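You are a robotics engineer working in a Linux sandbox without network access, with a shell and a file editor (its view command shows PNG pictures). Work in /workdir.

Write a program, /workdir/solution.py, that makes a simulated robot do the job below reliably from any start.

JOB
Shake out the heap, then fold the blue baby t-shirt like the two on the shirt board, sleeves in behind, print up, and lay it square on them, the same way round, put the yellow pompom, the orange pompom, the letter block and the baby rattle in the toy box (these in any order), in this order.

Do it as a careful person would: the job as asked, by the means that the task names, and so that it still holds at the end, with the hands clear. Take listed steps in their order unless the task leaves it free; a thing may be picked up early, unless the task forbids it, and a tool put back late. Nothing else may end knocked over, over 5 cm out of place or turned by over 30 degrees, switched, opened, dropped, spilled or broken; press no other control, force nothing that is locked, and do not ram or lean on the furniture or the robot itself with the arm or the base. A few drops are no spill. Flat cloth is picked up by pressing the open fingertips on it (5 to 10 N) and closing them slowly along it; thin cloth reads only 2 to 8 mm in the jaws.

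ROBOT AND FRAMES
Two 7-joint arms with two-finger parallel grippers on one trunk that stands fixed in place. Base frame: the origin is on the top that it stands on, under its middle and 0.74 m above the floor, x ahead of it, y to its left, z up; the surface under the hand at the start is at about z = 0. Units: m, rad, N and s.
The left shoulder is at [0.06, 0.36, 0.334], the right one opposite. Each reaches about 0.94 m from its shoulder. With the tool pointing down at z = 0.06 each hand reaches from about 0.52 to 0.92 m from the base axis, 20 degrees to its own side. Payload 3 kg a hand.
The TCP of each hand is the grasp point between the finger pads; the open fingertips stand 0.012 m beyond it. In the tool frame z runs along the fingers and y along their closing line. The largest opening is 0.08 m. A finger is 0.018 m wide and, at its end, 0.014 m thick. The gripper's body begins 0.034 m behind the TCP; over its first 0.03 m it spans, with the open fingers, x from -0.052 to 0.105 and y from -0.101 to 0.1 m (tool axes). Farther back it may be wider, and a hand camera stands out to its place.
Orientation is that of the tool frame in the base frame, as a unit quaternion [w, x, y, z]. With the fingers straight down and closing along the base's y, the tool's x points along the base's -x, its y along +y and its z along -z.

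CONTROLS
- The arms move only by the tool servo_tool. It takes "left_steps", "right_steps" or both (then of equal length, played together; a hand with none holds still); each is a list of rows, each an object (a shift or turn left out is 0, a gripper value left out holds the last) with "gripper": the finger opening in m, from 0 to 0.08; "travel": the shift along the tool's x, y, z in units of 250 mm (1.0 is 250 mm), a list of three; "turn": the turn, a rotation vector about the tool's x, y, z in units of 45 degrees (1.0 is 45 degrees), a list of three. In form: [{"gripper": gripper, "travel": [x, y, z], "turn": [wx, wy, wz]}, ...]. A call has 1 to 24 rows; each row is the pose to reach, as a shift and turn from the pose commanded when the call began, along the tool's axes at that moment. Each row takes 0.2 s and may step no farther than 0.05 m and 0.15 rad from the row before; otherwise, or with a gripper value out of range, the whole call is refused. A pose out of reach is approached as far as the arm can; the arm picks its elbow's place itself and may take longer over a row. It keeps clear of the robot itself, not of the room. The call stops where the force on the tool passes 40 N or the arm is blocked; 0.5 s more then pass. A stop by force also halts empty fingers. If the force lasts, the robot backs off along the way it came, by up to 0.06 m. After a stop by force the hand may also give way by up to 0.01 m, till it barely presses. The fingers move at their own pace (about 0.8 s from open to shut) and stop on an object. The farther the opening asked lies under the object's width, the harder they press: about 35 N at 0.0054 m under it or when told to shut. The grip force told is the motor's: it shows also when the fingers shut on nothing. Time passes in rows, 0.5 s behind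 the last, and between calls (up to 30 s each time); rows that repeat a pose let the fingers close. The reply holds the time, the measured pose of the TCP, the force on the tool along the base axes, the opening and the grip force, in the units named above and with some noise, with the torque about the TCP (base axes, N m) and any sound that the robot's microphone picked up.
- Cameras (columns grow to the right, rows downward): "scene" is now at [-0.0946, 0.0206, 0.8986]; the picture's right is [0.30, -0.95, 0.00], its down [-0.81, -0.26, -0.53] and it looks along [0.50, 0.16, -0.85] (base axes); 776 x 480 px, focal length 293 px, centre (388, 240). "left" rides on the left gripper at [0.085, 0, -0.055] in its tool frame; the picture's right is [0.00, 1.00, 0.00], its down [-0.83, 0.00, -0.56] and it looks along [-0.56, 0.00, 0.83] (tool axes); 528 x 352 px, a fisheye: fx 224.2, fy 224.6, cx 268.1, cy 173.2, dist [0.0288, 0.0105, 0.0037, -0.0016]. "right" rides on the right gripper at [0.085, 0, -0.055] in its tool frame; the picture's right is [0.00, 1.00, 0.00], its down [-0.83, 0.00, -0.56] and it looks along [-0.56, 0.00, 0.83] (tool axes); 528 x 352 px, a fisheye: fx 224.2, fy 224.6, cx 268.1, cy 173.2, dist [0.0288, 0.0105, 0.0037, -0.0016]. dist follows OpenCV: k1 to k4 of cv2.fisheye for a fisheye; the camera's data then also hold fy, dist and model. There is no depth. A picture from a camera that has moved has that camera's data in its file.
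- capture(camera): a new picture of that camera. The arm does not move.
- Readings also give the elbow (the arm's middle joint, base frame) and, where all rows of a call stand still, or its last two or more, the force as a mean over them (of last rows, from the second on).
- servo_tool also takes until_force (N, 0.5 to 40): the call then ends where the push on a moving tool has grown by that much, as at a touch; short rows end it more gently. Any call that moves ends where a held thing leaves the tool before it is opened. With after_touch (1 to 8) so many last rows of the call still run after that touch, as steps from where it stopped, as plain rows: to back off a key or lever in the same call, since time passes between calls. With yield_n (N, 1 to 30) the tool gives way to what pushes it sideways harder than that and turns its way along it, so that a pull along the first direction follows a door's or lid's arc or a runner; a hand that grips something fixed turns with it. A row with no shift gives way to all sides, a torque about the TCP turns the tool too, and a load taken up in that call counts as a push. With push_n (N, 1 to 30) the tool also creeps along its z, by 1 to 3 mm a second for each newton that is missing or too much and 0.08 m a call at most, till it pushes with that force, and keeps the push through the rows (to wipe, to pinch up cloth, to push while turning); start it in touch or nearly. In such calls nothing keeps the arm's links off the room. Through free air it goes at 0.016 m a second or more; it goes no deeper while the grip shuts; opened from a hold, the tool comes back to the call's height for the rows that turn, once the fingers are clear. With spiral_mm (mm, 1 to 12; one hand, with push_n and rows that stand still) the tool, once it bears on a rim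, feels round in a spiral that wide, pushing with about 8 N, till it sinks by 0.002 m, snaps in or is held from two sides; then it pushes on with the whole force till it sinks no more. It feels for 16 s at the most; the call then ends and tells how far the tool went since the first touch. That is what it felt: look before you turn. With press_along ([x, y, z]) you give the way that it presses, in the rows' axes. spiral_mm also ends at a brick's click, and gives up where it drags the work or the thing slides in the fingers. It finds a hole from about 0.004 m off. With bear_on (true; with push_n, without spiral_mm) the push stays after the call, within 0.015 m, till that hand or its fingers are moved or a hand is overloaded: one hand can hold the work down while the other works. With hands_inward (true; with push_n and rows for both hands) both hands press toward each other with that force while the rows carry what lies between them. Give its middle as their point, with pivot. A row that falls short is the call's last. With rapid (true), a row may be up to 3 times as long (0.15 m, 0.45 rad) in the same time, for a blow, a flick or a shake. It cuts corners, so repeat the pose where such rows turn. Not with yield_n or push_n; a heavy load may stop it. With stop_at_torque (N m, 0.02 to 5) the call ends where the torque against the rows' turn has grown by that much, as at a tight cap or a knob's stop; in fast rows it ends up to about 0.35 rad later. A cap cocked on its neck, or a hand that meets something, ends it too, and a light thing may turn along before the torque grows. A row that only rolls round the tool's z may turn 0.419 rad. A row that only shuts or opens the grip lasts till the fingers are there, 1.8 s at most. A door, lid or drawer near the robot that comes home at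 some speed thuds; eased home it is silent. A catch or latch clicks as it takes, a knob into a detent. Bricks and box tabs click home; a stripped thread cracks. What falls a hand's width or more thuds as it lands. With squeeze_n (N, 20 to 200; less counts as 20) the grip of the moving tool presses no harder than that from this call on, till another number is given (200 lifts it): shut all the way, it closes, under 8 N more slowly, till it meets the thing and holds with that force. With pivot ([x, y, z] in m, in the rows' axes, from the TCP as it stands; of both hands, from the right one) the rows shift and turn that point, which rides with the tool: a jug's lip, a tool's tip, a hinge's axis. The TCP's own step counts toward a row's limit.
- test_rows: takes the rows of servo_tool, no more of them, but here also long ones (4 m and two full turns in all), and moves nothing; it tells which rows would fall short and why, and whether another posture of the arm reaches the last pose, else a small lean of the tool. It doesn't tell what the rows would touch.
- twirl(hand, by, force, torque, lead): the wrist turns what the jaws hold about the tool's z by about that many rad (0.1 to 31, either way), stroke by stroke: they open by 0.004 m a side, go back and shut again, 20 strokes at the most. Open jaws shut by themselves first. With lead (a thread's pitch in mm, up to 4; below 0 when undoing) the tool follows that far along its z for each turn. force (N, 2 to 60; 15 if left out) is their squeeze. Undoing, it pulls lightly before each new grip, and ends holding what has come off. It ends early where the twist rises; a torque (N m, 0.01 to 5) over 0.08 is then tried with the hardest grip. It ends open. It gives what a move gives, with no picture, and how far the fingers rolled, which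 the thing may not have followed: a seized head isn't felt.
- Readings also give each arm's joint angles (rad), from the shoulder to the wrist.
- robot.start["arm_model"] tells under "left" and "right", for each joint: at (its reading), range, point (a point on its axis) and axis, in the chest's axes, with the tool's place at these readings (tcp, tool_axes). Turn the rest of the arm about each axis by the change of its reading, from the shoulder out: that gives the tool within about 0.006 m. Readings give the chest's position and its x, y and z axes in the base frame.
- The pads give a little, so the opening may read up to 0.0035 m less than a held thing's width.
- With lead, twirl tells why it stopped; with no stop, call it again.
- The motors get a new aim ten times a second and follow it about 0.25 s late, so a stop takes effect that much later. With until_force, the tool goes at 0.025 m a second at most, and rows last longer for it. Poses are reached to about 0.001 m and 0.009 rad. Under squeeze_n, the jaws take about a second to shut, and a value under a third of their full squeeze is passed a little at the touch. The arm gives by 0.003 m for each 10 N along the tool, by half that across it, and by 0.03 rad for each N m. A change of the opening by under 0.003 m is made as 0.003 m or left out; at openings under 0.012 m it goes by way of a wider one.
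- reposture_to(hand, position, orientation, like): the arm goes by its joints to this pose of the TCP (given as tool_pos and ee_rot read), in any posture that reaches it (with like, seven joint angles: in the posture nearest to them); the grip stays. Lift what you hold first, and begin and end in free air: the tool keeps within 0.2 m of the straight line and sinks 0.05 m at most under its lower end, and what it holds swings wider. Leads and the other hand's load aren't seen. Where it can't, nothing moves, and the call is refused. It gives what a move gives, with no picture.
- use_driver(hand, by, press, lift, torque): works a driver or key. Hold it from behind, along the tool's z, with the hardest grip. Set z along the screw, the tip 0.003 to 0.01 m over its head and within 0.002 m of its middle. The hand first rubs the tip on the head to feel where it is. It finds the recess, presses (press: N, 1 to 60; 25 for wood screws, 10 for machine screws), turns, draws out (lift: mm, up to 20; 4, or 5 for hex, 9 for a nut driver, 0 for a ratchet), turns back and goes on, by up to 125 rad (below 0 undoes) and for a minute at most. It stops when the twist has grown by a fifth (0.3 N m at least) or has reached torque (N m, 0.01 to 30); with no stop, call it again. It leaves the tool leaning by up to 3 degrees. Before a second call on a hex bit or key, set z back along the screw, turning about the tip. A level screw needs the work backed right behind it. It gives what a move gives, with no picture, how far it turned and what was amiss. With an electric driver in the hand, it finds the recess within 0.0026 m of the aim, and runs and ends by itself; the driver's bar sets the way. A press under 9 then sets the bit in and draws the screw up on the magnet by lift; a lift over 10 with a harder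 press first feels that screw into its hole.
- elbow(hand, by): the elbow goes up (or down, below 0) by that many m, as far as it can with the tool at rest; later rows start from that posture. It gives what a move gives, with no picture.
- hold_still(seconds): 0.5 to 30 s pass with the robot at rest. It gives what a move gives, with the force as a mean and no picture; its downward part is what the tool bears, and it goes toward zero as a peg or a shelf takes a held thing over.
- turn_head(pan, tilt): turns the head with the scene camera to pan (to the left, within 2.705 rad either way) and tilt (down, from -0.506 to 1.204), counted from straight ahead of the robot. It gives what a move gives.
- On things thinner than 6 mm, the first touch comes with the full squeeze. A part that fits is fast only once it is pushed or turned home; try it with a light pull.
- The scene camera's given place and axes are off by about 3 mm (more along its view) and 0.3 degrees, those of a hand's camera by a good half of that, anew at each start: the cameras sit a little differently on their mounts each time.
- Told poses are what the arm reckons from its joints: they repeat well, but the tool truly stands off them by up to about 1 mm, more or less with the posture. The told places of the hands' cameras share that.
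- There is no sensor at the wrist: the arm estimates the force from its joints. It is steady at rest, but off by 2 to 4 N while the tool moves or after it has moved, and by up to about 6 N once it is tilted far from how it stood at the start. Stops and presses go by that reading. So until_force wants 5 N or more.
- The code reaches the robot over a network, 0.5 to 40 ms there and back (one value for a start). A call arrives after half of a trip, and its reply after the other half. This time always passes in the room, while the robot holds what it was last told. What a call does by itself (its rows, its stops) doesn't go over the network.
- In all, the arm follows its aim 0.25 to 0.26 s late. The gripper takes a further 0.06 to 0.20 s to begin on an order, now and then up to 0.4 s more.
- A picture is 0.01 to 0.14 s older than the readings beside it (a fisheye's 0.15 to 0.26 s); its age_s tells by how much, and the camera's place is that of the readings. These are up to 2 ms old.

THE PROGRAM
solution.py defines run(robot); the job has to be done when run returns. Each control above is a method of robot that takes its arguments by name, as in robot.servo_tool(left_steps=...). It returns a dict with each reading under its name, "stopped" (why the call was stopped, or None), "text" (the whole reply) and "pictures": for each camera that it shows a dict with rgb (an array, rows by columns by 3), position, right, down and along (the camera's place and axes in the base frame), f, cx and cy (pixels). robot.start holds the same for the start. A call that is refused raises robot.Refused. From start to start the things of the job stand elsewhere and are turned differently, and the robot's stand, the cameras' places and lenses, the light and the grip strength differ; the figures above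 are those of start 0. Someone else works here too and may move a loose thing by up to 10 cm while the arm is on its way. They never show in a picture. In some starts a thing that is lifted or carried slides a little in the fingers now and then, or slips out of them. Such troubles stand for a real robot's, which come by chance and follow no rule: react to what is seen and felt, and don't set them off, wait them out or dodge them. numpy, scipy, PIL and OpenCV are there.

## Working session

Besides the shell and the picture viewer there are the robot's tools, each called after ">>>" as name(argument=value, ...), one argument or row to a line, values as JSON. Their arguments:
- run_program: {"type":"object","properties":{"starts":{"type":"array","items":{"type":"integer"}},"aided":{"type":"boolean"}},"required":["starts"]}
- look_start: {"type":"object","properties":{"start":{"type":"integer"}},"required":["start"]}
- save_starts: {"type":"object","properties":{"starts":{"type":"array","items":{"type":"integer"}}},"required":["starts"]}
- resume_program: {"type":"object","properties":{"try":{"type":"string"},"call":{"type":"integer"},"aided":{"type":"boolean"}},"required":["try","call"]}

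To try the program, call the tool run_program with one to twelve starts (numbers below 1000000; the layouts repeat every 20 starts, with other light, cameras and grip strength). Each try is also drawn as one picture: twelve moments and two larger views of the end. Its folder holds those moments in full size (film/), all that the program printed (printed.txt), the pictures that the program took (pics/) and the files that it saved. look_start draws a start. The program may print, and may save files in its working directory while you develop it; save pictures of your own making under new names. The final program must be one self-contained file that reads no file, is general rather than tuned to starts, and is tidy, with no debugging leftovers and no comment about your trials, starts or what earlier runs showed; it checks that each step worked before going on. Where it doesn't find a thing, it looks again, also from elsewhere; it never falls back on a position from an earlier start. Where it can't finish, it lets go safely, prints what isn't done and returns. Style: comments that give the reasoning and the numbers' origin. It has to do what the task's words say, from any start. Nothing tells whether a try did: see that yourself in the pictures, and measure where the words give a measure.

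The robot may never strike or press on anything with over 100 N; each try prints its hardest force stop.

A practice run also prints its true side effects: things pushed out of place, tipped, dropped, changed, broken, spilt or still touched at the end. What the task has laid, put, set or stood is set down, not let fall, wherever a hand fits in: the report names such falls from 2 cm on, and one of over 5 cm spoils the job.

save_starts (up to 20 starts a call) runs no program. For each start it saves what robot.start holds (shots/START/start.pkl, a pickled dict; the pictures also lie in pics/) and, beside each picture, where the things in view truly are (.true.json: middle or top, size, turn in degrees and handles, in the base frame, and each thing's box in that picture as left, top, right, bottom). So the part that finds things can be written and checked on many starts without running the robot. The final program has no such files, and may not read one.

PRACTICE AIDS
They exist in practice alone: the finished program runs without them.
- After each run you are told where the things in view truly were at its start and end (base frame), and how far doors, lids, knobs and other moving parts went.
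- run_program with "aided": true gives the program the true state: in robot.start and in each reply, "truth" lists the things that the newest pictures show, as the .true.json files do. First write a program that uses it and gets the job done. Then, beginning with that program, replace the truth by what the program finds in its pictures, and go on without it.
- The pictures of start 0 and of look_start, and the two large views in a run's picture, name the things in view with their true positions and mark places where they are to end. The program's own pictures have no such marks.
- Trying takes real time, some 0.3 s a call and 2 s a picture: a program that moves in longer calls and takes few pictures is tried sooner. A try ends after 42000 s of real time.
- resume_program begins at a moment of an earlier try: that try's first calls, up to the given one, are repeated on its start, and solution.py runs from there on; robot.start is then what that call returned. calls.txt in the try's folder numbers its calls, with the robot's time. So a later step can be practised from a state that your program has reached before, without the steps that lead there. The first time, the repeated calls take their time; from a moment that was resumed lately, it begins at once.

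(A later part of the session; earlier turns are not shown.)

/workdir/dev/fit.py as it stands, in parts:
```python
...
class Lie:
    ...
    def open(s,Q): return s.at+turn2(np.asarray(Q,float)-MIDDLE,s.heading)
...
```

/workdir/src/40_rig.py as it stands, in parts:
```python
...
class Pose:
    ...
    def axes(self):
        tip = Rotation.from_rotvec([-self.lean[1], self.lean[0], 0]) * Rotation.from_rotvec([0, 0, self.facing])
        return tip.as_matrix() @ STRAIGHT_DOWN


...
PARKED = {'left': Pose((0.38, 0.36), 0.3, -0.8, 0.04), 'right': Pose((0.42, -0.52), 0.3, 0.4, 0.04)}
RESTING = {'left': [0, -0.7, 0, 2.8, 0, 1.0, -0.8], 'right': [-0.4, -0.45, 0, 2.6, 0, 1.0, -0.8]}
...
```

```bash
cd /workdir; cat src/20_vision.py src/30_things.py; cat src/70_toys.py
```

```text
# ---------------------------------------------------------------- top views

# The grid covers the desk in front of the robot; 2 mm is about what the cameras resolve there.
CELL, CORNER = 0.002, np.array([0.80, 0.50])
GRID = CORNER - CELL * np.stack(np.meshgrid(np.arange(370), np.arange(640), indexing='ij'), -1)


def project(picture, points):
    d = points - np.asarray(picture['position'])
    x, y, z = (d @ np.asarray(picture[axis]) for axis in ('right', 'down', 'along'))
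    if picture.get('model') == 'fisheye':
        r = np.maximum(np.hypot(x, y), 1e-9)
        angle = np.arctan2(r, z)
        scale = angle * np.polyval([*picture['dist'][::-1], 1], angle ** 2) / r
    else:
        scale = 1 / np.maximum(z, 1e-6)
    return picture['cx'] + picture['f'] * x * scale, picture['cy'] + picture.get('fy', picture['f']) * y * scale


def balanced(rgb):
    """The picture without its colour cast: desk, wall and robot, which fill most of it, are grey."""
    rgb = rgb.astype(np.float32)
    sample = rgb[::4, ::4].reshape(-1, 3)
    low, high = sample.min(1), sample.max(1)
    grey = sample[(low > 40) & (high < 250) & (low > 0.62 * high) & (sample[:, 2] < 1.25 * sample[:, 0])]
    return rgb / np.median(grey / grey.mean(1, keepdims=True), axis=0) if len(grey) > 200 else rgb


def square(cells):
    return np.ones((cells, cells), np.uint8)


class TopView:
    """Pictures projected onto the level plane at height z; each cell comes from the nearest camera."""

    def __init__(self, pictures, z):
        self.rgb = np.zeros((*GRID.shape[:2], 3), np.float32)
        nearest = np.full(GRID.shape[:2], np.inf)
        for picture in pictures:
            rows, columns = picture['rgb'].shape[:2]
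            u, v = project(picture, np.dstack([GRID, np.full(GRID.shape[:2], z)]))
            seen = (u > 1) & (u < columns - 1) & (v > 1) & (v < rows - 1)
            if picture.get('model') == 'fisheye':
                # The hand's own fingers begin at 0.64 of the picture's height, the dark rim at 1.15 f.
                seen &= (v < 0.62 * rows) & (np.hypot(u - picture['cx'], v - picture['cy']) < 1.1 * picture['f'])
            away = np.where(seen, length(GRID - np.asarray(picture['position'])[:2]), np.inf)
            rgb = cv2.remap(balanced(picture['rgb']), np.float32(u - 0.5), np.float32(v - 0.5), cv2.INTER_LINEAR)
            self.rgb[away < nearest] = rgb[away < nearest]
            nearest = np.minimum(nearest, away)
        self.seen, self.z, self.eye = np.isfinite(nearest), z, np.asarray(pictures[0]['position'])
        r, g, b = np.moveaxis(cv2.GaussianBlur(self.rgb, (0, 0), 0.8) + 4, -1, 0)
        # Colour ratios that do not change with brightness; all are 0 on grey.
        self.warm, self.red, self.yellow = (r - b) / (r + b), (r - g) / (r + g), (g - b) / (g + b)

    def sees(self, points):
        cells = np.clip(np.round((CORNER - points) / CELL).astype(int), 0, np.array(self.seen.shape) - 1)
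        return cv2.erode(self.seen.astype(np.uint8), square(5))[cells[..., 0], cells[..., 1]] > 0

    def blobs(self, mask, gap=0.01, least=0.0002):
        """Filled patches of a mask, largest first; gaps are bridged, specks under `least` m2 dropped."""
        mask = cv2.morphologyEx((mask & self.seen).astype(np.uint8), cv2.MORPH_OPEN, square(3))
        mask = cv2.morphologyEx(mask, cv2.MORPH_CLOSE, square(int(gap / CELL) | 1))
        rings, _ = cv2.findContours(mask, cv2.RETR_EXTERNAL, cv2.CHAIN_APPROX_NONE)
        rings = [ring for ring in rings if cv2.contourArea(ring) * CELL ** 2 > least]
        return [Blob(self, ring) for ring in sorted(rings, key=cv2.contourArea, reverse=True)]

    def shirt(self):
        # The blue cloth reads about -0.28 warm and -0.19 red; the limits lie half way to grey.
        blobs = self.blobs((self.warm < -0.15) & (self.red < -0.09), least=0.002)
        return blobs[0] if blobs else None

    def duck(self):
        """Cells in the colour of the shirts' print, which reads about 0.5 yellow and 0.07 red."""
        return self.seen & (self.yellow > 0.27) & (self.red < 0.13)

    def square_edges(self, at, inner, outer):
        """The bearing, within 45 degrees of x, of the edges of a square that show in a ring round a point."""
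        along, across = np.gradient(cv2.GaussianBlur(self.rgb[..., 0], (0, 0), 0.6))
        slope = (along + 1j * across)[(length(GRID - at) > inner) & (length(GRID - at) < outer)]
        return float(np.angle(np.sum(slope ** 4 / (np.abs(slope) ** 2 + 1))) / 4)

    def cardboard(self):
        """Cells in the colour of the box and the shirt board: about 0.27 warm and 0.11 red."""
        return (self.warm > 0.16) & (self.red > 0.05) & (self.yellow > 0.08) & (self.warm < 0.45)


class Blob:
    """A patch in a top view: its cells and the part of its rim that is a true edge, not the view's."""

    def __init__(self, view, ring):
        self.view, self.ring = view, ring
        self.mask = cv2.drawContours(np.zeros(GRID.shape[:2], np.uint8), [ring], -1, 1, -1) > 0
        self.points = GRID[self.mask]
        self.centre, self.area = self.points.mean(0), len(self.points) * CELL ** 2
        self.polygon = CORNER - CELL * ring[:, 0, ::-1]
        rim, normals = edge_points(self.polygon)
        row, column = np.round((CORNER - rim) / CELL).astype(int).T
        true_edge = cv2.erode(view.seen.astype(np.uint8), square(7), borderValue=0)[row, column] > 0
        self.whole = bool(true_edge.all())
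        # The ring runs through the outermost cells' middles, half a cell inside the edge.
        self.rim, self.normals = (rim + normals * CELL / 2)[true_edge], normals[true_edge]

    def hull(self, *others):
        return Blob(self.view, cv2.convexHull(np.vstack([blob.ring for blob in (self, *others)])))

    def cuboid(self, sides, bottom, top):
        """The place of the cuboid whose silhouette is most like this patch, and the mean miss of the rim."""
        eye, fits = self.view.eye, []
        spread = (eye[2] - self.view.z) / (eye[2] - np.array([bottom, top]))
        for heading in np.radians(np.arange(-90, 90, 2)):
            place = Place(self.centre, heading)
            for _ in range(2):
                corners = eye[:2] + (place.world(rectangle(*sides)) - eye[:2]) * spread[:, None, None]
                silhouette = cv2.convexHull(corners.reshape(-1, 2).astype(np.float32))[:, 0]
                moments = cv2.moments(silhouette)
                shift = self.centre - np.array([moments['m10'], moments['m01']]) / moments['m00']
                place.at += shift
            fits.append((np.abs(beyond(silhouette + shift, self.rim)).mean(), place))
        miss, place = min(fits, key=lambda fit: fit[0])
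        return place, miss


class Outline:
    """The known outline of a flat thing, to be matched to a rim that may show only a part of it."""

    NEAR = 0.006    # a rim point this near counts as on the outline: two pixels of the scene camera

    def __init__(self, polygon, part=slice(None)):
        self.polygon = np.asarray(polygon, float)
        self.points, self.normals = (values[part] for values in edge_points(polygon))
        self.tree = cKDTree(self.oriented(self.points, self.normals))

    @staticmethod
    def oriented(points, normals):
        """Points for a neighbour search in which an edge facing another way counts as farther."""
        return np.hstack([points, 0.008 * normals])

    def settle(self, place, blob, within=0.02):
        """Slide the outline from `place` onto the blob's rim, heeding ever nearer points only."""
        for reach in np.maximum(within * 0.75 ** np.arange(8), 0.007):
            rim = place.own(blob.rim)
            away, k = self.tree.query(self.oriented(rim, turned(blob.normals, -place.heading)))
            near = away < reach
            if near.sum() < 10:
                break
            rim, normal = rim[near], self.normals[k[near]]
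            rates = np.column_stack([normal, rim[:, 0] * normal[:, 1] - rim[:, 1] * normal[:, 0]])
            misses = ((rim - self.points[k[near]]) * normal).sum(1)
            # The small damping holds still what a lone straight edge leaves free.
            step = np.linalg.solve(rates.T @ rates + np.diag([0.5, 0.5, 0.002]), rates.T @ misses)
            place = Place(place.world(step[:2]), place.heading + step[2])
        return place

    def shown(self, place, blob):
        """For each point of the outline, whether the blob's rim runs there."""
        rim = cKDTree(self.oriented(place.own(blob.rim), turned(blob.normals, -place.heading)))
        return rim.query(self.oriented(self.points, self.normals))[0] < 1.3 * self.NEAR

    def score(self, place, blob):
        """Rim on the outline speaks for a place, rim well outside it against."""
        return self.shown(place, blob).sum() - 0.7 * (beyond(self.polygon, place.own(blob.rim)) > 2 * self.NEAR).sum()

    def find(self, blob):
        """Likely places, best first: rim points vote for the shifts that put a like-facing edge on them."""
        bin_size, peaks = 0.008, []
        for heading in np.radians(np.arange(0, 360, 4)):
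            i, j = np.nonzero(blob.normals @ turned(self.normals, heading).T > 0.95)
            bins = np.round((blob.rim[i] - turned(self.points[j], heading) - blob.centre) / bin_size).astype(int) + 100
            votes = np.bincount(bins[:, 0] * 200 + bins[:, 1], minlength=40000).reshape(200, 200)
            votes = cv2.GaussianBlur(votes.astype(np.float32), (3, 3), 0.7)
            best = np.array(np.unravel_index(votes.argmax(), votes.shape))
            peaks.append((votes.max(), Place(blob.centre + (best - 100) * bin_size, heading)))
        tops = [p for k, p in enumerate(peaks) if p[0] >= max(peaks[k - 1][0], peaks[(k + 1) % len(peaks)][0])]
        places = [self.settle(place, blob) for _, place in sorted(tops, key=lambda p: -p[0])[:10]]
        return sorted(places, key=lambda place: -self.score(place, blob))


# ---------------------------------------------------------------- the things on the desk

BOARD = Outline(rectangle(0.24, 0.21))      # the shirt board; its first axis points to the collars
PILE_SIZE, PILE_TOP = np.array([0.178, 0.163]), 0.046
BOX_SIZE, BOX_RIM, BOX_FLOOR = np.array([0.15, 0.18]), 0.056, 0.010
TOY_BOARD_TOP, TUB_RIM = 0.006, 0.07


def find_pile(pictures):
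    """The place of the folded shirts, heading toward their collars, or None."""
    view, top = TopView(pictures, 0.005), TopView(pictures, PILE_TOP)
    # The grey shirts hardly differ from the desk, but they lie square and in the middle of their board.
    for duck in top.blobs(top.duck(), least=0.0008):
        # They may hide stretches of the board's margin, so all its pieces round the print are taken.
        pieces = view.blobs(view.cardboard() & (length(GRID - duck.centre) < 0.21), least=0.0004)
        board = pieces[0].hull(*pieces) if pieces else None
        if board and 0.7 < board.area / (0.24 * 0.21) < 1.3:
            place = BOARD.find(board)[0]
            if BOARD.shown(place, board).mean() > 0.55 and length(duck.centre - place.at) < 0.07:
                # The print lies toward the fold, away from the collar.
                return Place(place.at, wrap(place.heading + np.pi * (place.own(duck.centre)[0] > 0)))
    return None


def find_box(pictures):
    """The place of the toy box, heading away from the robot across its long sides, or None."""
    view = TopView(pictures, BOX_RIM)
    for blob in view.blobs(view.cardboard(), gap=0.006, least=0.02):
        body = cv2.morphologyEx(blob.mask.astype(np.uint8), cv2.MORPH_OPEN, square(11)) > 0
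        for box in view.blobs(body, least=0.02)[:1]:
            if box.whole and view.cardboard()[box.mask].mean() > 0.55:
                place, miss = box.hull().cuboid(BOX_SIZE, TOY_BOARD_TOP, BOX_RIM)
                if miss < 0.005:
                    return place
    return None


class Toy:
    """A kind of toy: the width that the jaws meet, half its height and its outline from above."""

    def __init__(self, name, width, half_height, sides):
        self.name, self.width, self.half_height, self.sides = name, width, half_height, np.array(sides)


RATTLE = Toy('baby rattle', 0.013, 0.015, (0.094, 0.030))
BLOCK = Toy('letter block', 0.036, 0.018, (0.036, 0.036))
YELLOW = Toy('yellow pompom', 0.043, 0.022, (0.045, 0.045))
ORANGE = Toy('orange pompom', 0.043, 0.022, (0.045, 0.045))


def find_toys(pictures, box):
    """The places of the toys that show, on their board, near it or in the box."""
    view = TopView(pictures, 0.025)
    own = box.own(GRID)
    about = (np.abs(own - (-0.09, 0)) < (0.32, 0.24)).all(-1)
    found = {}
    pompom = (view.yellow > 0.35) & about
    for toy, mask in ((YELLOW, pompom & (view.red > 0.11) & (view.red < 0.25)), (ORANGE, pompom & (view.red >= 0.25))):
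        for blob in view.blobs(mask, least=0.0007)[:1]:
            if blob.whole and blob.area < 0.003:
                found[toy] = Place(blob.centre, 0)
    ends = view.blobs((view.red > 0.24) & (view.yellow < 0.22) & about, gap=0.006, least=0.00025)[:2]
    if len(ends) == 2 and all(end.whole for end in ends) and 0.055 < length(ends[0].centre - ends[1].centre) < 0.09:
        found[RATTLE] = Place((ends[0].centre + ends[1].centre) / 2, bearing(ends[0].centre - ends[1].centre))
    # The green letters and frames make the block yellower for its red than cardboard and the rattle's handle.
    wood = (view.yellow > 0.07) & (view.yellow < 0.33) & (view.warm > 0) & about
    for toy, place in found.items():
        wood &= (np.abs(place.own(GRID)) > toy.sides / 2 + 0.002).any(-1)
    lettered = cv2.morphologyEx((wood & (view.yellow - view.red > 0.085)).astype(np.uint8), cv2.MORPH_OPEN, square(2))
    for blob in view.blobs(wood & (cv2.dilate(lettered, square(3)) > 0), least=0.0009):
        if blob.whole and blob.area < 0.005:
            top = TOY_BOARD_TOP + 2 * BLOCK.half_height
            place, miss = blob.hull().cuboid(BLOCK.sides, TOY_BOARD_TOP, top)
            if miss < 0.005:
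                # The frame on its top face tells the heading better than the silhouette does.
                found[BLOCK] = Place(place.at, TopView(pictures, top).square_edges(place.at, 0.012, 0.023))
                break
    return found


def find_tub_side(pictures, box):
    """The y of the right side of the sewing tub, which stands behind the box and is grey like the desk.

    Its rim shows as a thin bright line along x. If it doesn't, the side is put at the end of the search.
    """
    view = TopView(pictures, TUB_RIM)
    rows, ys = np.abs(GRID[:, 0, 0] - box.at[0] - 0.19) < 0.04, GRID[0, :, 1]
    brightness = np.log(view.rgb[rows].mean((0, 2)) + 1)
    ridge = brightness - (np.roll(brightness, 3) + np.roll(brightness, -3)) / 2
    ridge[np.abs(ys - box.at[1] + 0.115) > 0.075] = 0
    return ys[ridge.argmax()] - 0.004 if ridge.max() > 0.03 else box.at[1] - 0.19


# ---------------------------------------------------------------- the toys

# Where each toy goes in the box (its axes) and the bearing along which the jaws close there. The
# fingers then have room beside every toy in turn; the pompoms, which roll, come last.
SLOTS = {RATTLE: ((0, -0.042), np.pi / 2), BLOCK: ((-0.008, 0.058), 0),
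         YELLOW: ((0.04, 0.018), np.pi / 2), ORANGE: ((-0.04, 0.018), np.pi / 2)}
BOX_INSIDE = BOX_SIZE - 0.006
CARRY_HEIGHT = 0.105    # a held toy hangs up to 0.03 under the TCP and has to clear the rim
RELEASE = 0.013         # the jaws open this much wider than a toy's unsqueezed width to let it go
LEANS = (0, -0.15, 0.15, -0.3, 0.3, -0.45, 0.45)    # about the closing line, so both fingertips stay level


def ease(pose):
    """How easy a pose is for the right arm, on the scale of a gap in m.

    Its wrist, 0.25 up the tool, is best 0.22 or more from the left shoulder and within 0.76 of its own.
    """
    wrist = pose.at + 0.25 * pose.lean
    excess = max(0.22 - length(wrist - SHOULDER['left']), 0) + max(length(wrist - SHOULDER['right']) - 0.76, 0)
    return -0.1 * excess - 0.008 * length(pose.lean) - 0.001 * abs(wrist_turn('right', pose))


def footprint(toy, flare):
    """Points round a held toy and the fingers, with y along the closing line; fingers thicken upward."""
    fingers = edge_points(rectangle(0.018, toy.width + RELEASE + 2 * flare), 0.009)[0]
    if toy in (YELLOW, ORANGE):
        return np.vstack([fingers, toy.sides[0] / 2 * unit(np.arange(12) * np.pi / 6)])
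    return np.vstack([fingers, edge_points(rectangle(*toy.sides), 0.009)[0]])


def gap_to_toys(points, toys):
    gaps = [length(points - place.at) - toy.sides[0] / 2 if toy in (YELLOW, ORANGE) else gap_to(place, toy.sides, points)
            for toy, place in toys.items()]
    return np.min([np.ones(points.shape[:-1]), *gaps], 0).min(-1)


class Toys:
    """The right hand carries the toys, since they lie too near the left arm's foot. The left one watches."""

    def __init__(self, rig, desk):
        self.rig, self.desk, self.box = rig, desk, desk.box
        self.places, self.set_down = {}, {}

    def in_box(self, place):
        return gap_to(self.box, BOX_INSIDE, place.at) < 0

    def ground(self, place):
        if self.in_box(place):
            return BOX_FLOOR
        return TOY_BOARD_TOP if gap_to(self.desk.toy_board, (0.35, 0.2), place.at) < 0 else 0.0

    def overview(self, shift):
        """Find the box and the toys from the right hand; the other cameras fill in what it misses."""
        self.rig.move({'right': Pose(self.box.at + (-0.09, -0.15) + shift, 0.34, np.pi / 2),
                       'left': Pose(self.box.at + (-0.03, 0.33), 0.4, -np.pi / 2, lean=(0, 0.25))}, rest=1)
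        box, self.places = None, {}
        for camera in ('right', 'left', 'scene'):
            pictures = [self.rig.picture(camera)]
            box = box or find_box(pictures)
            self.places = {**find_toys(pictures, box or self.box), **self.places}
            if box and len(self.places) == len(SLOTS):
                break
        if box is None:
            raise Setback('the toy box was not found')
        self.box = box
        # A toy that was felt to land in the box and shows nowhere else lies hidden behind a wall.
        for toy, own in self.set_down.items():
            self.places.setdefault(toy, Place(box.world(own.at), box.heading + own.heading))

    def room(self, others):
        toys = [(place, toy.sides, self.ground(place) + 2 * toy.half_height) for toy, place in others.items()]
        return functools.partial(room_among, [*self.desk.fixed, (self.box, BOX_SIZE, BOX_RIM), *toys])

    def best(self, options, height):
        """Of (merit, pose) pairs, the best pose that the arm can come down to from that height."""
        options = [(merit + ease(pose), pose) for merit, pose in options if abs(wrist_turn('right', pose)) < WRIST_RANGE]
        for _, pose in sorted(options, key=lambda option: -option[0])[:20]:
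            if self.rig.reaches({'right': [pose.raised(height), pose]}):
                return pose
        raise Setback('a toy or its place in the box is out of reach')

    def grasp_pose(self, toy):
        """A pose with room for the hand and for the fingers, which open to 0.011 a side of the toy."""
        place, opening, count = self.places[toy], toy.width + 0.022, {RATTLE: 2, BLOCK: 4}.get(toy, 16)
        others = {other: at for other, at in self.places.items() if other is not toy}
        # The TCP stays high enough for the gripper's body to pass over the box's rim.
        z = self.ground(place) + max(toy.half_height, 0.021) + (0.006 if toy is BLOCK else 0)
        options = []
        for facing, lean in itertools.product(place.heading + 2 * np.pi * np.arange(count) / count, LEANS):
            pose = Pose(place.at, z, facing, opening, lean * unit(facing))
            fingers = Place(pose.at, facing).world(edge_points(rectangle(0.018, opening + 0.04))[0])
            walls = np.abs(gap_to(self.box, BOX_SIZE, fingers)).min()
            if hand_room(self.room(others), pose) > 0.004:
                options.append((min(gap_to_toys(fingers, others), walls, 0.012), pose))
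        return self.best(options, 0.14)

    def pick(self, toy):
        """Grasp a toy where the hand's own camera has just seen it; gives the pose of the grasp."""
        for _ in range(3):
            pose = self.grasp_pose(toy)
            self.rig.move({'right': pose.raised(0.14)}, rest=1)
            seen = find_toys([self.rig.picture('right')], self.box).get(toy)
            if seen is None:
                raise Setback(f'the {toy.name} is no longer where it was seen')
            self.places[toy] = seen
            askew = wrap(seen.heading - pose.facing, np.pi if toy is RATTLE else np.pi / 2) * (toy in (RATTLE, BLOCK))
            if length(seen.at - pose.at) < 0.015 and abs(askew) < 0.3:
                break
        pose = pose.but(at=seen.at, facing=pose.facing + askew, lean=turned(pose.lean, askew))
        self.rig.move({'right': pose.raised(0.075)})
        self.rig.feel_down({'right': pose})
        if self.rig.pose('right').z > pose.z + 0.005:
            raise Setback(f'the hand stopped short of the {toy.name}')
        self.rig.grip({'right': 0})
        # A pompom squeezes to half its width; a block that reads too wide is held by its corners.
        if not self.holds(toy) or self.rig.opening('right') > toy.width + 0.007:
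            raise Setback(f'the jaws did not get the {toy.name}')
        return pose.but(grip=0)

    def holds(self, toy):
        return self.rig.opening('right') > 0.25 * toy.width

    def slot(self, toy, grasp):
        """Where to set the toy down: near its slot, but clear of the walls and of what is in the box."""
        own, closing = SLOTS[toy]
        others = {other: at for other, at in self.places.items() if other is not toy}
        spots = self.box.world(np.stack(np.meshgrid(*[np.arange(-0.064, 0.065, 0.004)] * 2), -1).reshape(-1, 2))
        z, options = grasp.z - self.ground(self.places[toy]) + BOX_FLOOR, []
        # A pompom may be set down at any lean; the others keep near the lean that they were taken at.
        taken = float(grasp.lean @ unit(grasp.facing))
        for quarter in range(4):
            facing = self.box.heading + closing + (quarter + 1) * np.pi / 2
            low, high = (spots[:, None] + turned(footprint(toy, flare), facing) for flare in (0.018, 0.026))
            gap = np.minimum(gap_to_toys(low, others), -gap_to(self.box, BOX_INSIDE, high).max(1))
            merit = np.minimum(gap, 0.007) - 0.05 * length(spots - self.box.world(own)) - 0.003 * (quarter % 2)
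            for lean in LEANS if toy in (YELLOW, ORANGE) else taken + np.array([0, -0.12, 0.12]):
                pose = Pose((0, 0), z, facing, 0, lean * unit(facing))
                merits = np.where(hand_room(self.room(others), pose, spots) > 0.002, merit, -1)
                if merits.max() > -0.02:
                    options.append((merits.max(), pose.but(at=spots[merits.argmax()])))
        return self.best(options, CARRY_HEIGHT)

    def lower(self, pose):
        """Lower a held toy till it touches; gives how far over the pose that was."""
        self.rig.feel_down({'right': pose.raised(pose.z - 0.004)})
        return self.rig.pose('right').z - pose.z

    def let_go(self, opening):
        self.rig.grip({'right': opening})
        self.rig.move({'right': self.rig.pose('right').raised(0.14)})

    def watch(self):
        """The cardboard round the box as the left hand sees it."""
        view = TopView([self.rig.picture('left')], BOX_RIM)
        return (view.cardboard() & view.seen & (gap_to(self.box, BOX_SIZE, GRID) < 0.1)).astype(np.uint8)

    def carry(self, toy):
        self.set_down.pop(toy, None)
        before = cv2.dilate(self.watch(), square(5))
        grasp = self.pick(toy)
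        try:
            self.rig.move({'right': grasp.raised(CARRY_HEIGHT)})
            pose = self.slot(toy, grasp)
            self.rig.move({'right': pose.raised(CARRY_HEIGHT)})
            # The hand hides much of the box now, but a box shifted by 0.02 shows more new cardboard than a toy has.
            if (self.watch() > before).sum() * CELL ** 2 > 0.003:
                raise Setback('the toy box has been moved')
            # A toy that has slid in the fingers touches early, but by less than another toy's height.
            if self.lower(pose) > 0.02 or not self.holds(toy):
                raise Setback(f'the {toy.name} did not get down into the box')
        except Setback:
            if self.holds(toy):
                self.rig.move({'right': [self.rig.pose('right').raised(CARRY_HEIGHT), grasp.raised(CARRY_HEIGHT)]})
                self.lower(grasp)
            raise
        self.set_down[toy] = Place(self.box.own(pose.at), pose.facing - self.box.heading)
        self.let_go(toy.width + RELEASE)

    def put_away(self):
        tries, missing = dict.fromkeys(SLOTS, 0), list(SLOTS)
        shifts = itertools.cycle([(0.06, -0.05), (-0.06, -0.03), (0, 0.04)])
        shift = (0, 0)
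        self.rig.park()
        for _ in range(4 * len(SLOTS)):
            try:
                self.overview(shift)
                missing = [toy for toy in SLOTS if toy not in self.places or not self.in_box(self.places[toy])]
                if not missing:
                    return
                shown = [toy for toy in missing if toy in self.places]
                if not shown:
                    raise Setback('a toy was not found')
                toy = min(shown, key=lambda toy: tries[toy] // 2)
                tries[toy] += 1
                self.carry(toy)
                shift = (0, 0)
            except Setback as setback:
                report(setback)
                self.let_go(0.065)
                self.rig.park()
                shift = next(shifts)
        raise GiveUp('not in the toy box: ' + ', '.join(toy.name for toy in missing))
```

```bash
cd /workdir; ls runs | tr '\n' ' '; echo; cat runs/016_start*/log.txt | grep -a 'test:' | sed -E 's/^.*test: //; s/[0-9]+(\.[0-9]+)?/N/g' | cut -c1-170 | sort | uniq -c | sort -rn | head -20; cat dev/t_land.py; cat t_plan.py | head -30; cat mock.py | head -60
```

```text
002_start0 003_start10 003_start11 003_start12 003_start14 003_start17 003_start18 003_start2 003_start3 003_start5 003_start7 003_start8 003_start9 004_start0 005_start0 005_start17 005_start2 005_start3 005_start7 005_start8 006_start2 007_start3 008_start0 008_start1 009_start11 009_start12 009_start16 009_start2 009_start7 009_start8 010_start0 010_start12 010_start13 010_start3 010_start8 010_start9 011_start0 011_start1 011_start2 011_start3 011_start4 011_start5 012_start0 012_start12 012_start13 012_start3 012_start8 012_start9 013_start0 014_start0 014_start12 014_start13 014_start3 014_start8 014_start9 015_start0 015_start3 015_start8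 015_start9 016_start0 016_start16 016_start2 016_start7 016_start8 016_start900 017_start16 018_start16 019_start16 
     74 left hand would fall short: row N (row N: the arm would meet the other arm; short by N m and N rad; another posture of the arm reaches the last pose)
     45 right hand would fall short: row N, N, N, N, N, N, N, N, N, N, N (row N: the arm would meet the robot's body; short by N m and N rad; another posture of the arm reaches t
     38 left hand would fall short: row N (row N: the arm would meet the other arm; short by N m and N rad; another posture of the arm reaches the last pose) right hand would fal
     29 right hand would fall short: row N, N, N, N, N, N, N, N, N, N (row N: the arm would meet the robot's body; short by N m and N rad; another posture of the arm reaches the 
     28 left hand would fall short: row N (row N: the arm is stretched; short by N m and N rad; another posture of the arm reaches the last pose)
     23 left hand would fall short: row N, N, N (row N: the arm would meet the other arm; short by N m and N rad; another posture of the arm reaches the last pose) right hand wou
     23 left hand would fall short: row N, N (row N: the arm would meet the other arm; short by N m and N rad; another posture of the arm reaches the last pose) right hand would 
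     20 right hand would fall short: row N (row N: the arm would meet the other arm; short by N m and N rad; another posture of the arm reaches the last pose)
     16 right hand would fall short: row N (row N: the arm would meet the robot's body; short by N m and N rad; another posture of the arm reaches the last pose)
     14 right hand would fall short: row N, N, N, N, N, N, N, N, N, N, N, N (row N: the arm would meet the robot's body; short by N m and N rad; another posture of the arm reache
     14 right hand would fall short: row N (row N: joint N, N at its end (N is at the shoulder); short by N m and N rad; another posture of the arm reaches the last pose)
     12 left hand would fall short: row N, N (row N: the arm is stretched; short by N m and N rad; another posture of the arm reaches the last pose)
     10 right hand would fall short: row N, N, N, N, N, N, N, N, N (row N: the arm would meet the robot's body; short by N m and N rad; another posture of the arm reaches the las
     10 right hand would fall short: row N, N (row N: the arm would meet the other arm; short by N m and N rad; another posture of the arm reaches the last pose)
      9 right hand would fall short: row N, N, N (row N: the arm would meet the robot's body; short by N m and N rad; another posture of the arm reaches the last pose)
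      9 right hand would fall short: row N, N (row N: joint N at its end (N is at the shoulder); short by N m and N rad; another posture of the arm reaches the last pose)
      9 left hand would fall short: row N, N (row N: the arm would meet the other arm; short by N m and N rad; another posture of the arm reaches the last pose)
      8 right hand would fall short: row N, N, N, N, N (row N: the arm would meet the robot's body; short by N m and N rad; another posture of the arm reaches the last pose)
      8 left hand would fall short: row N (row N: the arm is stretched; short by N m and N rad; another posture of the arm reaches the last pose) right hand would fall short: row
      6 right hand would fall short: row N, N, N, N (row N: the arm would meet the robot's body; short by N m and N rad; another posture of the arm reaches the last pose)
import sys; exec(open('/workdir/t_plan.py').read().split("if __name__")[0])
f=lambda c,p:f'{np.sqrt(c)*1000:3.0f} {p.world((0.17,0))[0]:.2f},{p.world((0.17,0))[1]:5.2f} {np.degrees(p.heading):3.0f}'
for s in map(int,sys.argv[1:]):
    d=desk(s); P=Planner(d); out=f'{s:2d}'; t=time.time()
    poses={'left':Pose((0.3,d.lane+0.22),0.36,0.9+np.pi+0.9),'right':Pose((0.6,d.lane-0.02),0.36,0.9-0.9)}
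    poses['left'].facing=-0.7; poses['right'].facing=-0.7
    c,p,ends,way=P.landings(DIAGONAL,DIAGONAL.grips,poses,(0,1))[0]; out+=f' st {np.sqrt(c)*1000:3.0f} {ends.mean(0).round(2)} {np.degrees(bearing(way)):4.0f}'
    c,poses,grips=min(P.takings(p,SHOULDERS),key=lambda t:t[0]); out+=f' take {np.sqrt(c)*1000:3.0f}'
    c,p,ends,way=P.landings(SHOULDERS,grips,poses[0],(0,1))[0]; out+=' | sh '+f(c,p)
    c,poses,grips=min(P.takings(p,HEM),key=lambda t:t[0])
    for flip in (0,1):
        c,q,_,_=P.landings(HEM,grips,poses[0],[flip])[0]; out+=' | '+f(c,q)+' f'+str([int(1000*np.sqrt(P.fold(q.world(g),q.world(k))[0])) for g,k in FOLDS])
    print(out,round(time.time()-t),flush=True)
import os,glob,sys,time,json; os.chdir('/tmp')
for f in sorted(glob.glob('/workdir/src/[1-7]*.py')): exec(open(f).read())
sys.path.insert(0,'/workdir'); import common as C
note=print
PT={0:(0.449,-0.544,3),2:(0.387,-0.342,5),3:(0.483,-0.539,11),5:(0.427,-0.523,-4),7:(0.488,-0.461,37),8:(0.452,-0.326,31),9:(0.444,-0.567,31),10:(0.378,-0.373,-26),11:(0.419,-0.535,29),12:(0.428,-0.46,13),14:(0.396,-0.519,-15),17:(0.444,-0.431,-13),18:(0.349,-0.473,-37),1:(0.467,-0.449,-9),4:(0.475,-0.41,1),6:(0.43,-0.55,12),13:(0.44,-0.40,-24),15:(0.43,-0.45,-22),16:(0.335,-0.425,-25),19:(0.435,-0.5,35)}
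def desk(s):
    T=json.load(open(f'/workdir/shots/{s}/pics/000_scene.true.json'))['things']
    tb=[t for t in T if t['name']=='toy box' and 'centre' in t][0]
    return Desk(Place(tb['centre'][:2],np.radians(tb['yaw']+90)),Place(PT[s][:2],np.radians(PT[s][2])),[t for t in T if t['name']=='sewing tub'][0]['centre'][1]-0.139)
if __name__=='__main__':
  fmt=lambda c,p:f'{np.sqrt(c)*1000:2.0f} {p.world((0.17,0))[0]:.2f},{p.world((0.17,0))[1]:5.2f} {np.degrees(p.heading):3.0f}'
  for s in map(int,sys.argv[1:]):
    d=desk(s); P=Planner(d); out=f'{s:2d} lane {d.lane:.2f}'; t=time.time()
    far=min(d.wall-0.11,0.65); poses={'left':Pose((far-0.41,d.lane+0.12),0.36,-np.pi/2),'right':Pose((far-0.03,d.lane+0.12),0.36,0)}
    hold=Hold((0.235,0.19),(0.235,-0.19)); c,p,_,_=P.landings(hold,hold.grips,poses,(0,1))[0]; out+=' stretch '+fmt(c,p)
    for flip in (0,1):
        o=[(c+l[0],l[1],crossing(l[2])) for c,poses,grips in P.takings(p,HEM) for l in P.landings(HEM,grips,poses,[flip])[:1]]
        c,q,x=min(o,key=lambda o:o[0]); out+=f' | {fmt(c,q)} x{np.degrees(x):4.0f} fold {np.sqrt(P.folding(q))*1000:2.0f} re {np.sqrt(min(t[0] for t in P.takings(q,HEM)))*1000:2.0f}'
    print(out,round(time.time()-t,1),flush=True)
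# dry run of the program against a kinematic stand-in, to catch coding errors
import os,glob,sys,pickle,json,traceback; os.chdir('/tmp')
for f in sorted(glob.glob('/workdir/src/[1-8]*.py')): exec(open(f).read())
sys.path.insert(0,'/workdir'); import common as C
np.set_printoptions(precision=3,suppress=True,linewidth=200)
note=print; LANE=0
src=open('/workdir/t_plan.py').read(); exec(src[src.index('PT='):src.index('if __name__')])
class Mock:
    class Refused(Exception): pass
    def __init__(s,st=0):
        s.start=pickle.load(open(f'/workdir/shots/{st}/start.pkl','rb')); s.st={k:v for k,v in s.start.items() if k!='pictures'}
        s.poly=None; s.z=0.004; s.rows=0; s.calls=0
        s.P={h:(np.array(s.st[h+'_tool_pos']),STRAIGHT_DOWN.copy()) for h in HANDS}
    def rep(s,**k):
        for h in HANDS:
            s.st[h+'_tool_pos']=s.P[h][0].tolist(); x,y,z,w=Rotation.from_matrix(s.P[h][1]).as_quat(); s.st[h+'_ee_rot']=[w,x,y,z]
        s.calls+=1
        return {**s.st,'stopped':None,'text':'every row is in reach',**k}
    def turn_head(s,**k): return s.rep()
    def reposture_to(s,hand,position,orientation,like):
        w,x,y,z=orientation; s.P[hand]=(np.array(position),Rotation.from_quat([x,y,z,w]).as_matrix()); return s.rep()
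    def hold_still(s,**k): return s.rep()
    def test_rows(s,**k): return {'text':'every row is in reach'}
    def servo_tool(s,left_steps=None,right_steps=None,rapid=False,**k):
        for h,rows in zip(HANDS,(left_steps,right_steps)):
            if not rows: continue
            assert len(rows)<=24
            p,R=s.P[h]; lp,lR=p,R
            for r in rows:
                q=p+R@np.array(r.get('travel',[0,0,0]))*0.25; Q=R@Rotation.from_rotvec(np.array(r.get('turn',[0,0,0]))*np.pi/4).as_matrix()
                m=3 if rapid else 1
                if length(q-lp)>0.05*m or Rotation.from_matrix(lR.T@Q).magnitude()>0.15*m: raise s.Refused(f'row too long {length(q-lp)}')
                lp,lR=q,Q
                if 'gripper' in r: assert 0<=r['gripper']<=0.08; s.st[h+'_gripper_width']=max(r['gripper'],0.004)
            lp=lp.copy(); lp[2]=max(lp[2],0.012); s.P[h]=(lp,lR)
        s.rows+=len(left_steps or right_steps)+2.5
        return s.rep()
    def capture(s,camera):
        p=dict(s.start['pictures'][camera])
        if camera!='scene':
            t,R=s.P[camera]; p.update(position=t+R@[0.085,0,-0.055],right=R@[0,1,0],down=R@[-0.83,0,-0.56],along=R@[-0.56,0,0.83])
        im=np.full(p['rgb'].shape,150,np.uint8)
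        for poly,col in s.poly:
            q=edge_points(poly,0.004)[0]; u,v=project(p,np.c_[q,np.full(len(q),s.z)])
            cv2.fillPoly(im,[np.round(np.c_[u-0.5,v-0.5]*16).astype(np.int32)],col,shift=4)
        p['rgb']=im; return s.rep(pictures={camera:p})
BLUE=(60,100,130)
def attempt(name,f):
    r0=M.rows
    try: r=f(); print('OK',name,round((M.rows-r0)*0.2,1),'s'); return r
    except (Setback,GiveUp) as e: print('setback',name,e)
    except Exception: print('ERROR',name); traceback.print_exc()
if __name__=='__main__':
    M=Mock(0); g=Rig(M); d=desk(0); S=Shirt(g,d)
    P=Place((0.55,-0.3),np.radians(130)); M.poly=[(P.world(SHIRT.polygon),BLUE)]
    blob=attempt('look',S.look); place=SHIRT.find(blob)[0]
    attempt('loosen',lambda:S.loosen(blob)); attempt('stretch',lambda:S.stretch_out(blob,0))
    for h in HOLDS: print(attempt('lay',lambda:S.lay_out(place,blob,h)))
    P=Place((0.55,-0.06),np.radians(230)); M.poly=[(P.world(SHIRT.polygon),BLUE)]
    attempt('open',S.open_out)
```

```bash
cd /workdir; cat > dev/kin.py <<'EOF'
import pickle, numpy as np
from scipy.spatial.transform import Rotation as Rot
from scipy.optimize import least_squares
ST=pickle.load(open('/workdir/shots/0/start.pkl','rb')); AM=ST['arm_model']; CH=np.array(ST['chest position'] if 'chest position' in ST else [0,0,0.3338])
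def fk(hand,q):
    m=AM[hand]; J=m['joints'] if 'joints' in m else m
    R,t=np.eye(3),np.zeros(3); pts=[]; axs=[]
    for j,a in zip(J,q):
        p,ax=np.array(j['point']),np.array(j['axis']); pts.append(R@p+t+CH); axs.append(R@ax)
        r=Rot.from_rotvec(ax*(a-j['at'])).as_matrix(); t=t+R@(p-r@p); R=R@r
    return R@np.array(m['tcp'])+t+CH, R@np.array(m['tool_axes']).T, np.array(pts), np.array(axs)
EOF
python3 - <<'EOF'
import pickle,json
s=pickle.load(open('/workdir/shots/0/start.pkl','rb')); print([k for k in s]); print(json.dumps(s['arm_model']['right'])[:1500])
EOF
grep -a 'test:' runs/016_start0/log.txt | head -5 | cut -c1-330; cat build.sh; tail -22 runs/016_start900/log.txt | grep -av 'test:' | cut -c1-200; grep -ac test: runs/016_start900/log.txt; grep -a '#' runs/016_start900/log.txt | tail -1 | cut -c1-60
```

```text
['stopped', 'text', 't', 'left_tool_pos', 'left_ee_rot', 'left_force', 'left_ft_torque', 'left_gripper_width', 'left_grip_force', 'left_joint angles', 'left_elbow', 'right_tool_pos', 'right_ee_rot', 'right_force', 'right_ft_torque', 'right_gripper_width', 'right_grip_force', 'right_joint angles', 'right_elbow', 'chest position', 'chest axes', 'head pan, tilt', 'pictures', 'arm_model']
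{"at": [0.50353, 0.03142, 0.07889, 1.99613, -0.00262, 1.11387, 0.58364], "range": [[-2.86234, 2.86234], [-1.72788, 1.72788], [-2.86234, 2.86234], [0.10472, 3.03687], [-2.86234, 2.86234], [-0.57596, 3.12414], [-3.64774, 2.07694]], "point": [[0.06, -0.36, 0.0], [0.06, -0.36, 0.0], [0.0687, -0.3552, 0.3159], [0.1375, -0.3099, 0.3133], [0.4556, -0.1001, 0.218], [0.4556, -0.1001, 0.218], [0.5291, -0.0516, 0.1111]], "axis": [[0.0, 0.0, 1.0], [-0.4826, 0.8759, 0.0], [0.0275, 0.0151, 0.9995], [-0.55, 0.8352, 0.0025], [0.749, 0.4946, -0.4409], [-0.551, 0.8345, 0.0001], [0.0003, 0.0003, -1.0]], "slides": [false, false, false, false, false, false, false], "tcp": [0.5291, -0.0515, 0.0111], "tool_axes": [[-1.0, 0.0, -0.0003], [0.0, 1.0, 0.0003], [0.0003, 0.0003, -1.0]]}
   #71 test: left hand would fall short: row 6, 7 (row 6: the arm would meet the other arm; short by 0.018 m and 0.035 rad; another posture of the arm reaches the last pose) right hand would fall short: row 6, 22, 23, 24 (row 6: the arm would 
   #72 test: left hand would fall short: row 7 (row 7: the arm would meet the other arm; short by 0.023 m and 0.035 rad; another posture of the arm reaches the last pose) right hand would fall short: row 7, 22, 23, 24 (row 7: the arm would mee
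   #73 test: left hand would fall short: row 6 (row 6: the arm would meet the other arm; short by 0.017 m and 0.035 rad; another posture of the arm reaches the last pose) right hand would fall short: row 6, 22, 23, 24 (row 6: the arm would mee
   #74 test: left hand would fall short: row 6, 7, 22 (row 6: the arm would meet the other arm; short by 0.019 m and 0.035 rad; another posture of the arm reaches the last pose) right hand would fall short: row 6, 7, 22, 23, 24 (row 6: the arm
   #75 test: left hand would fall short: row 6, 7 (row 6: the arm would meet the other arm; short by 0.015 m and 0.035 rad; another posture of the arm reaches the last pose) right hand would fall short: row 6, 22, 23, 24 (row 6: the arm would 
#!/bin/sh
cat src/[1-7]*.py dev/log.py dev/$1.py > solution.py && python3 -m pyflakes solution.py 2>/dev/null; python3 -c "import ast;ast.parse(open('solution.py').read())" && wc -l solution.py
   #2 [8s t=3.5] 14 l:[0.38,0.36,0.3] Fz1 w40.0 e0.63 r:[0.42,-0.521,0.301] Fz1 w40.0 e0.63  
8 | 260:84 90:90 270:92 240:95* 110:98 280:101 250:108* 230:109* | 30:72** 171
2 | 20:78 30:80* 40:86* 300:86 280:88* 290:88 310:89 50:96 | 240:73* 230:84* 100:88 270:88 90:89 250:97 260:97* 280:101* 198
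7 | 320:86 310:90 80:96 70:98 340:100 50:101 20:102* 300:103 | 220:73x 210:76x 240:83* 230:87* 260:93* 200:95 250:96* 90:97x 174
10 | 70:38* 60:48* 20:54* 50:55** | 230:48* 240:49** 142
16 | 230:45** | 70:48** 69
17 | 330:78* 0:87 80:89 340:93 310:95x 320:96 20:101* 350:101 | 250:70* 260:74 240:79 230:82 220:90 270:92 90:100 200:104 166
18 | 250:59* 240:62* 230:62* 260:78 220:92x 210:94 90:97x 270:99x | 70:71 80:80 350:88 0:89 340:92 320:95 20:101* 50:101 139
4 | 220:87x 260:91* 240:96x 90:100* 270:101 230:106 280:110 110:111* | 310:80 320:81* 340:92 40:96* 300:96 280:97x 80:99 20:99** 202
5 | 240:78* 250:79 210:86 260:86 90:93 230:96x 200:97 270:99 | 80:86 310:95 60:101 70:102 50:102 320:104 90:105 0:107x 136
13 | 40:53* 300:60 60:62* 20:63** | 230:53** 116
15 | 220:41** | 70:43** 76
1 | 320:74 310:81 80:83 340:87 20:96** | 220:66* 230:68* 240:70* 250:77* 260:86 90:86* 270:97 80:102x 189
12 | 330:31** | 220:25** 65
14 | 220:48x 240:52** | 70:65* 60:67** 120
19 | 70:59* 320:61 310:69 80:70 40:76* 0:77** | 220:48** 115
11 | 80:78 0:87 320:91 350:98 20:101** | 250:66* 240:73* 230:80* 260:80 210:82 220:91x 270:95 90:100 219
9 | 80:71* 70:71 320:72* 0:78* 340:81 350:87 310:90 330:91 | 230:49** 108
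6 | 80:71* 70:71 320:72* 0:78* 340:81 350:87 310:90 330:92 | 230:49** 115
3 | 70:59* 320:61* 330:67* 80:68** | 230:43** 166
0 | 70:64 330:69* 320:70* 80:71* 340:74** | 230:46** 119
0
   #2 [8s t=3.5] 14 l:[0.38,0.36,0.3] Fz1 w40.0 e0.63 r:[0.4
```

```bash
cd /workdir; cat > dev/kin.py <<'EOF'
import pickle, numpy as np
from scipy.spatial.transform import Rotation as Rot
from scipy.optimize import least_squares
ST=pickle.load(open('/workdir/shots/0/start.pkl','rb')); AM=ST['arm_model']; CH=np.array(ST['chest position'])
def fk(hand,q):
    m=AM[hand]; R,t=np.eye(3),np.zeros(3); pts=[]; axs=[]
    for p,ax,at,a in zip(map(np.array,m['point']),map(np.array,m['axis']),m['at'],q):
        pts.append(R@p+t+CH); axs.append(R@ax)
        r=Rot.from_rotvec(ax*(a-at)).as_matrix(); t=t+R@(p-r@p); R=R@r
    return R@np.array(m['tcp'])+t+CH, R@np.array(m['tool_axes']).T, np.array(pts), np.array(axs)
def swing(hand,q):
    _,_,P,_=fk(hand,q); s,e,w=P[1],P[3],P[4]; u=(w-s)/np.linalg.norm(w-s); up=np.array([0,0,1.])-u[2]*u; up/=np.linalg.norm(up)
    return np.arctan2((e-s)@np.cross(up,u),(e-s)@up)     # >0: elbow to the left
def ik(hand,p,R,sw,q0):
    def f(q):
        a,B,_,_=fk(hand,q); return np.r_[a-p,0.3*Rot.from_matrix(B@R.T).as_rotvec(),0.1*(swing(hand,q)-sw)]
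    r=least_squares(f,q0,bounds=np.array(AM[hand]['range']).T); return r.x,np.abs(r.fun).max()
EOF
cat > dev/t_sw.py <<'EOF'
import sys; exec(open('/workdir/t_plan.py').read().split("if __name__")[0]); exec(open('/workdir/dev/kin.py').read())
np.set_printoptions(precision=2,suppress=True)
for h,sg in (('left',1),('right',-1)):
    q=np.array(RESTING[h],float); P=PARKED[h]
    for a in (0,15,30,45,60):
        q,e=ik(h,np.r_[P.at,P.z],P.axes(),sg*np.radians(a),q); print(h,a,q.round(2).tolist(),round(e,4),fk(h,q)[2][3])
EOF
python3 dev/t_sw.py
```

```text
left 0 [0.0, -0.7, -0.0, 2.8, -0.0, 1.05, -0.8] 0.0 [-0.08  0.36  0.63]
left 15 [0.32, -0.74, -0.32, 2.79, -0.24, 1.07, -0.6] 0.0 [-0.08  0.43  0.62]
left 30 [0.61, -0.83, -0.58, 2.78, -0.46, 1.15, -0.41] 0.0 [-0.07  0.5   0.6 ]
left 45 [0.84, -0.97, -0.78, 2.75, -0.66, 1.26, -0.24] 0.0 [-0.05  0.57  0.56]
left 60 [1.03, -1.15, -0.91, 2.73, -0.82, 1.42, -0.09] 0.0 [-0.02  0.62  0.51]
right 0 [-0.42, -0.43, 0.0, 2.6, 0.0, 0.97, -0.82] 0.0 [ 0.01 -0.34  0.66]
right 15 [0.1, -0.49, -0.5, 2.59, -0.27, 1.0, -0.6] 0.0 [-0.02 -0.41  0.65]
right 30 [0.46, -0.64, -0.83, 2.57, -0.52, 1.09, -0.4] 0.0 [-0.04 -0.48  0.62]
right 45 [0.69, -0.83, -1.01, 2.55, -0.73, 1.22, -0.24] 0.0 [-0.05 -0.54  0.58]
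right 60 [0.85, -1.05, -1.09, 2.52, -0.9, 1.39, -0.1] 0.0 [-0.05 -0.6   0.53]
```

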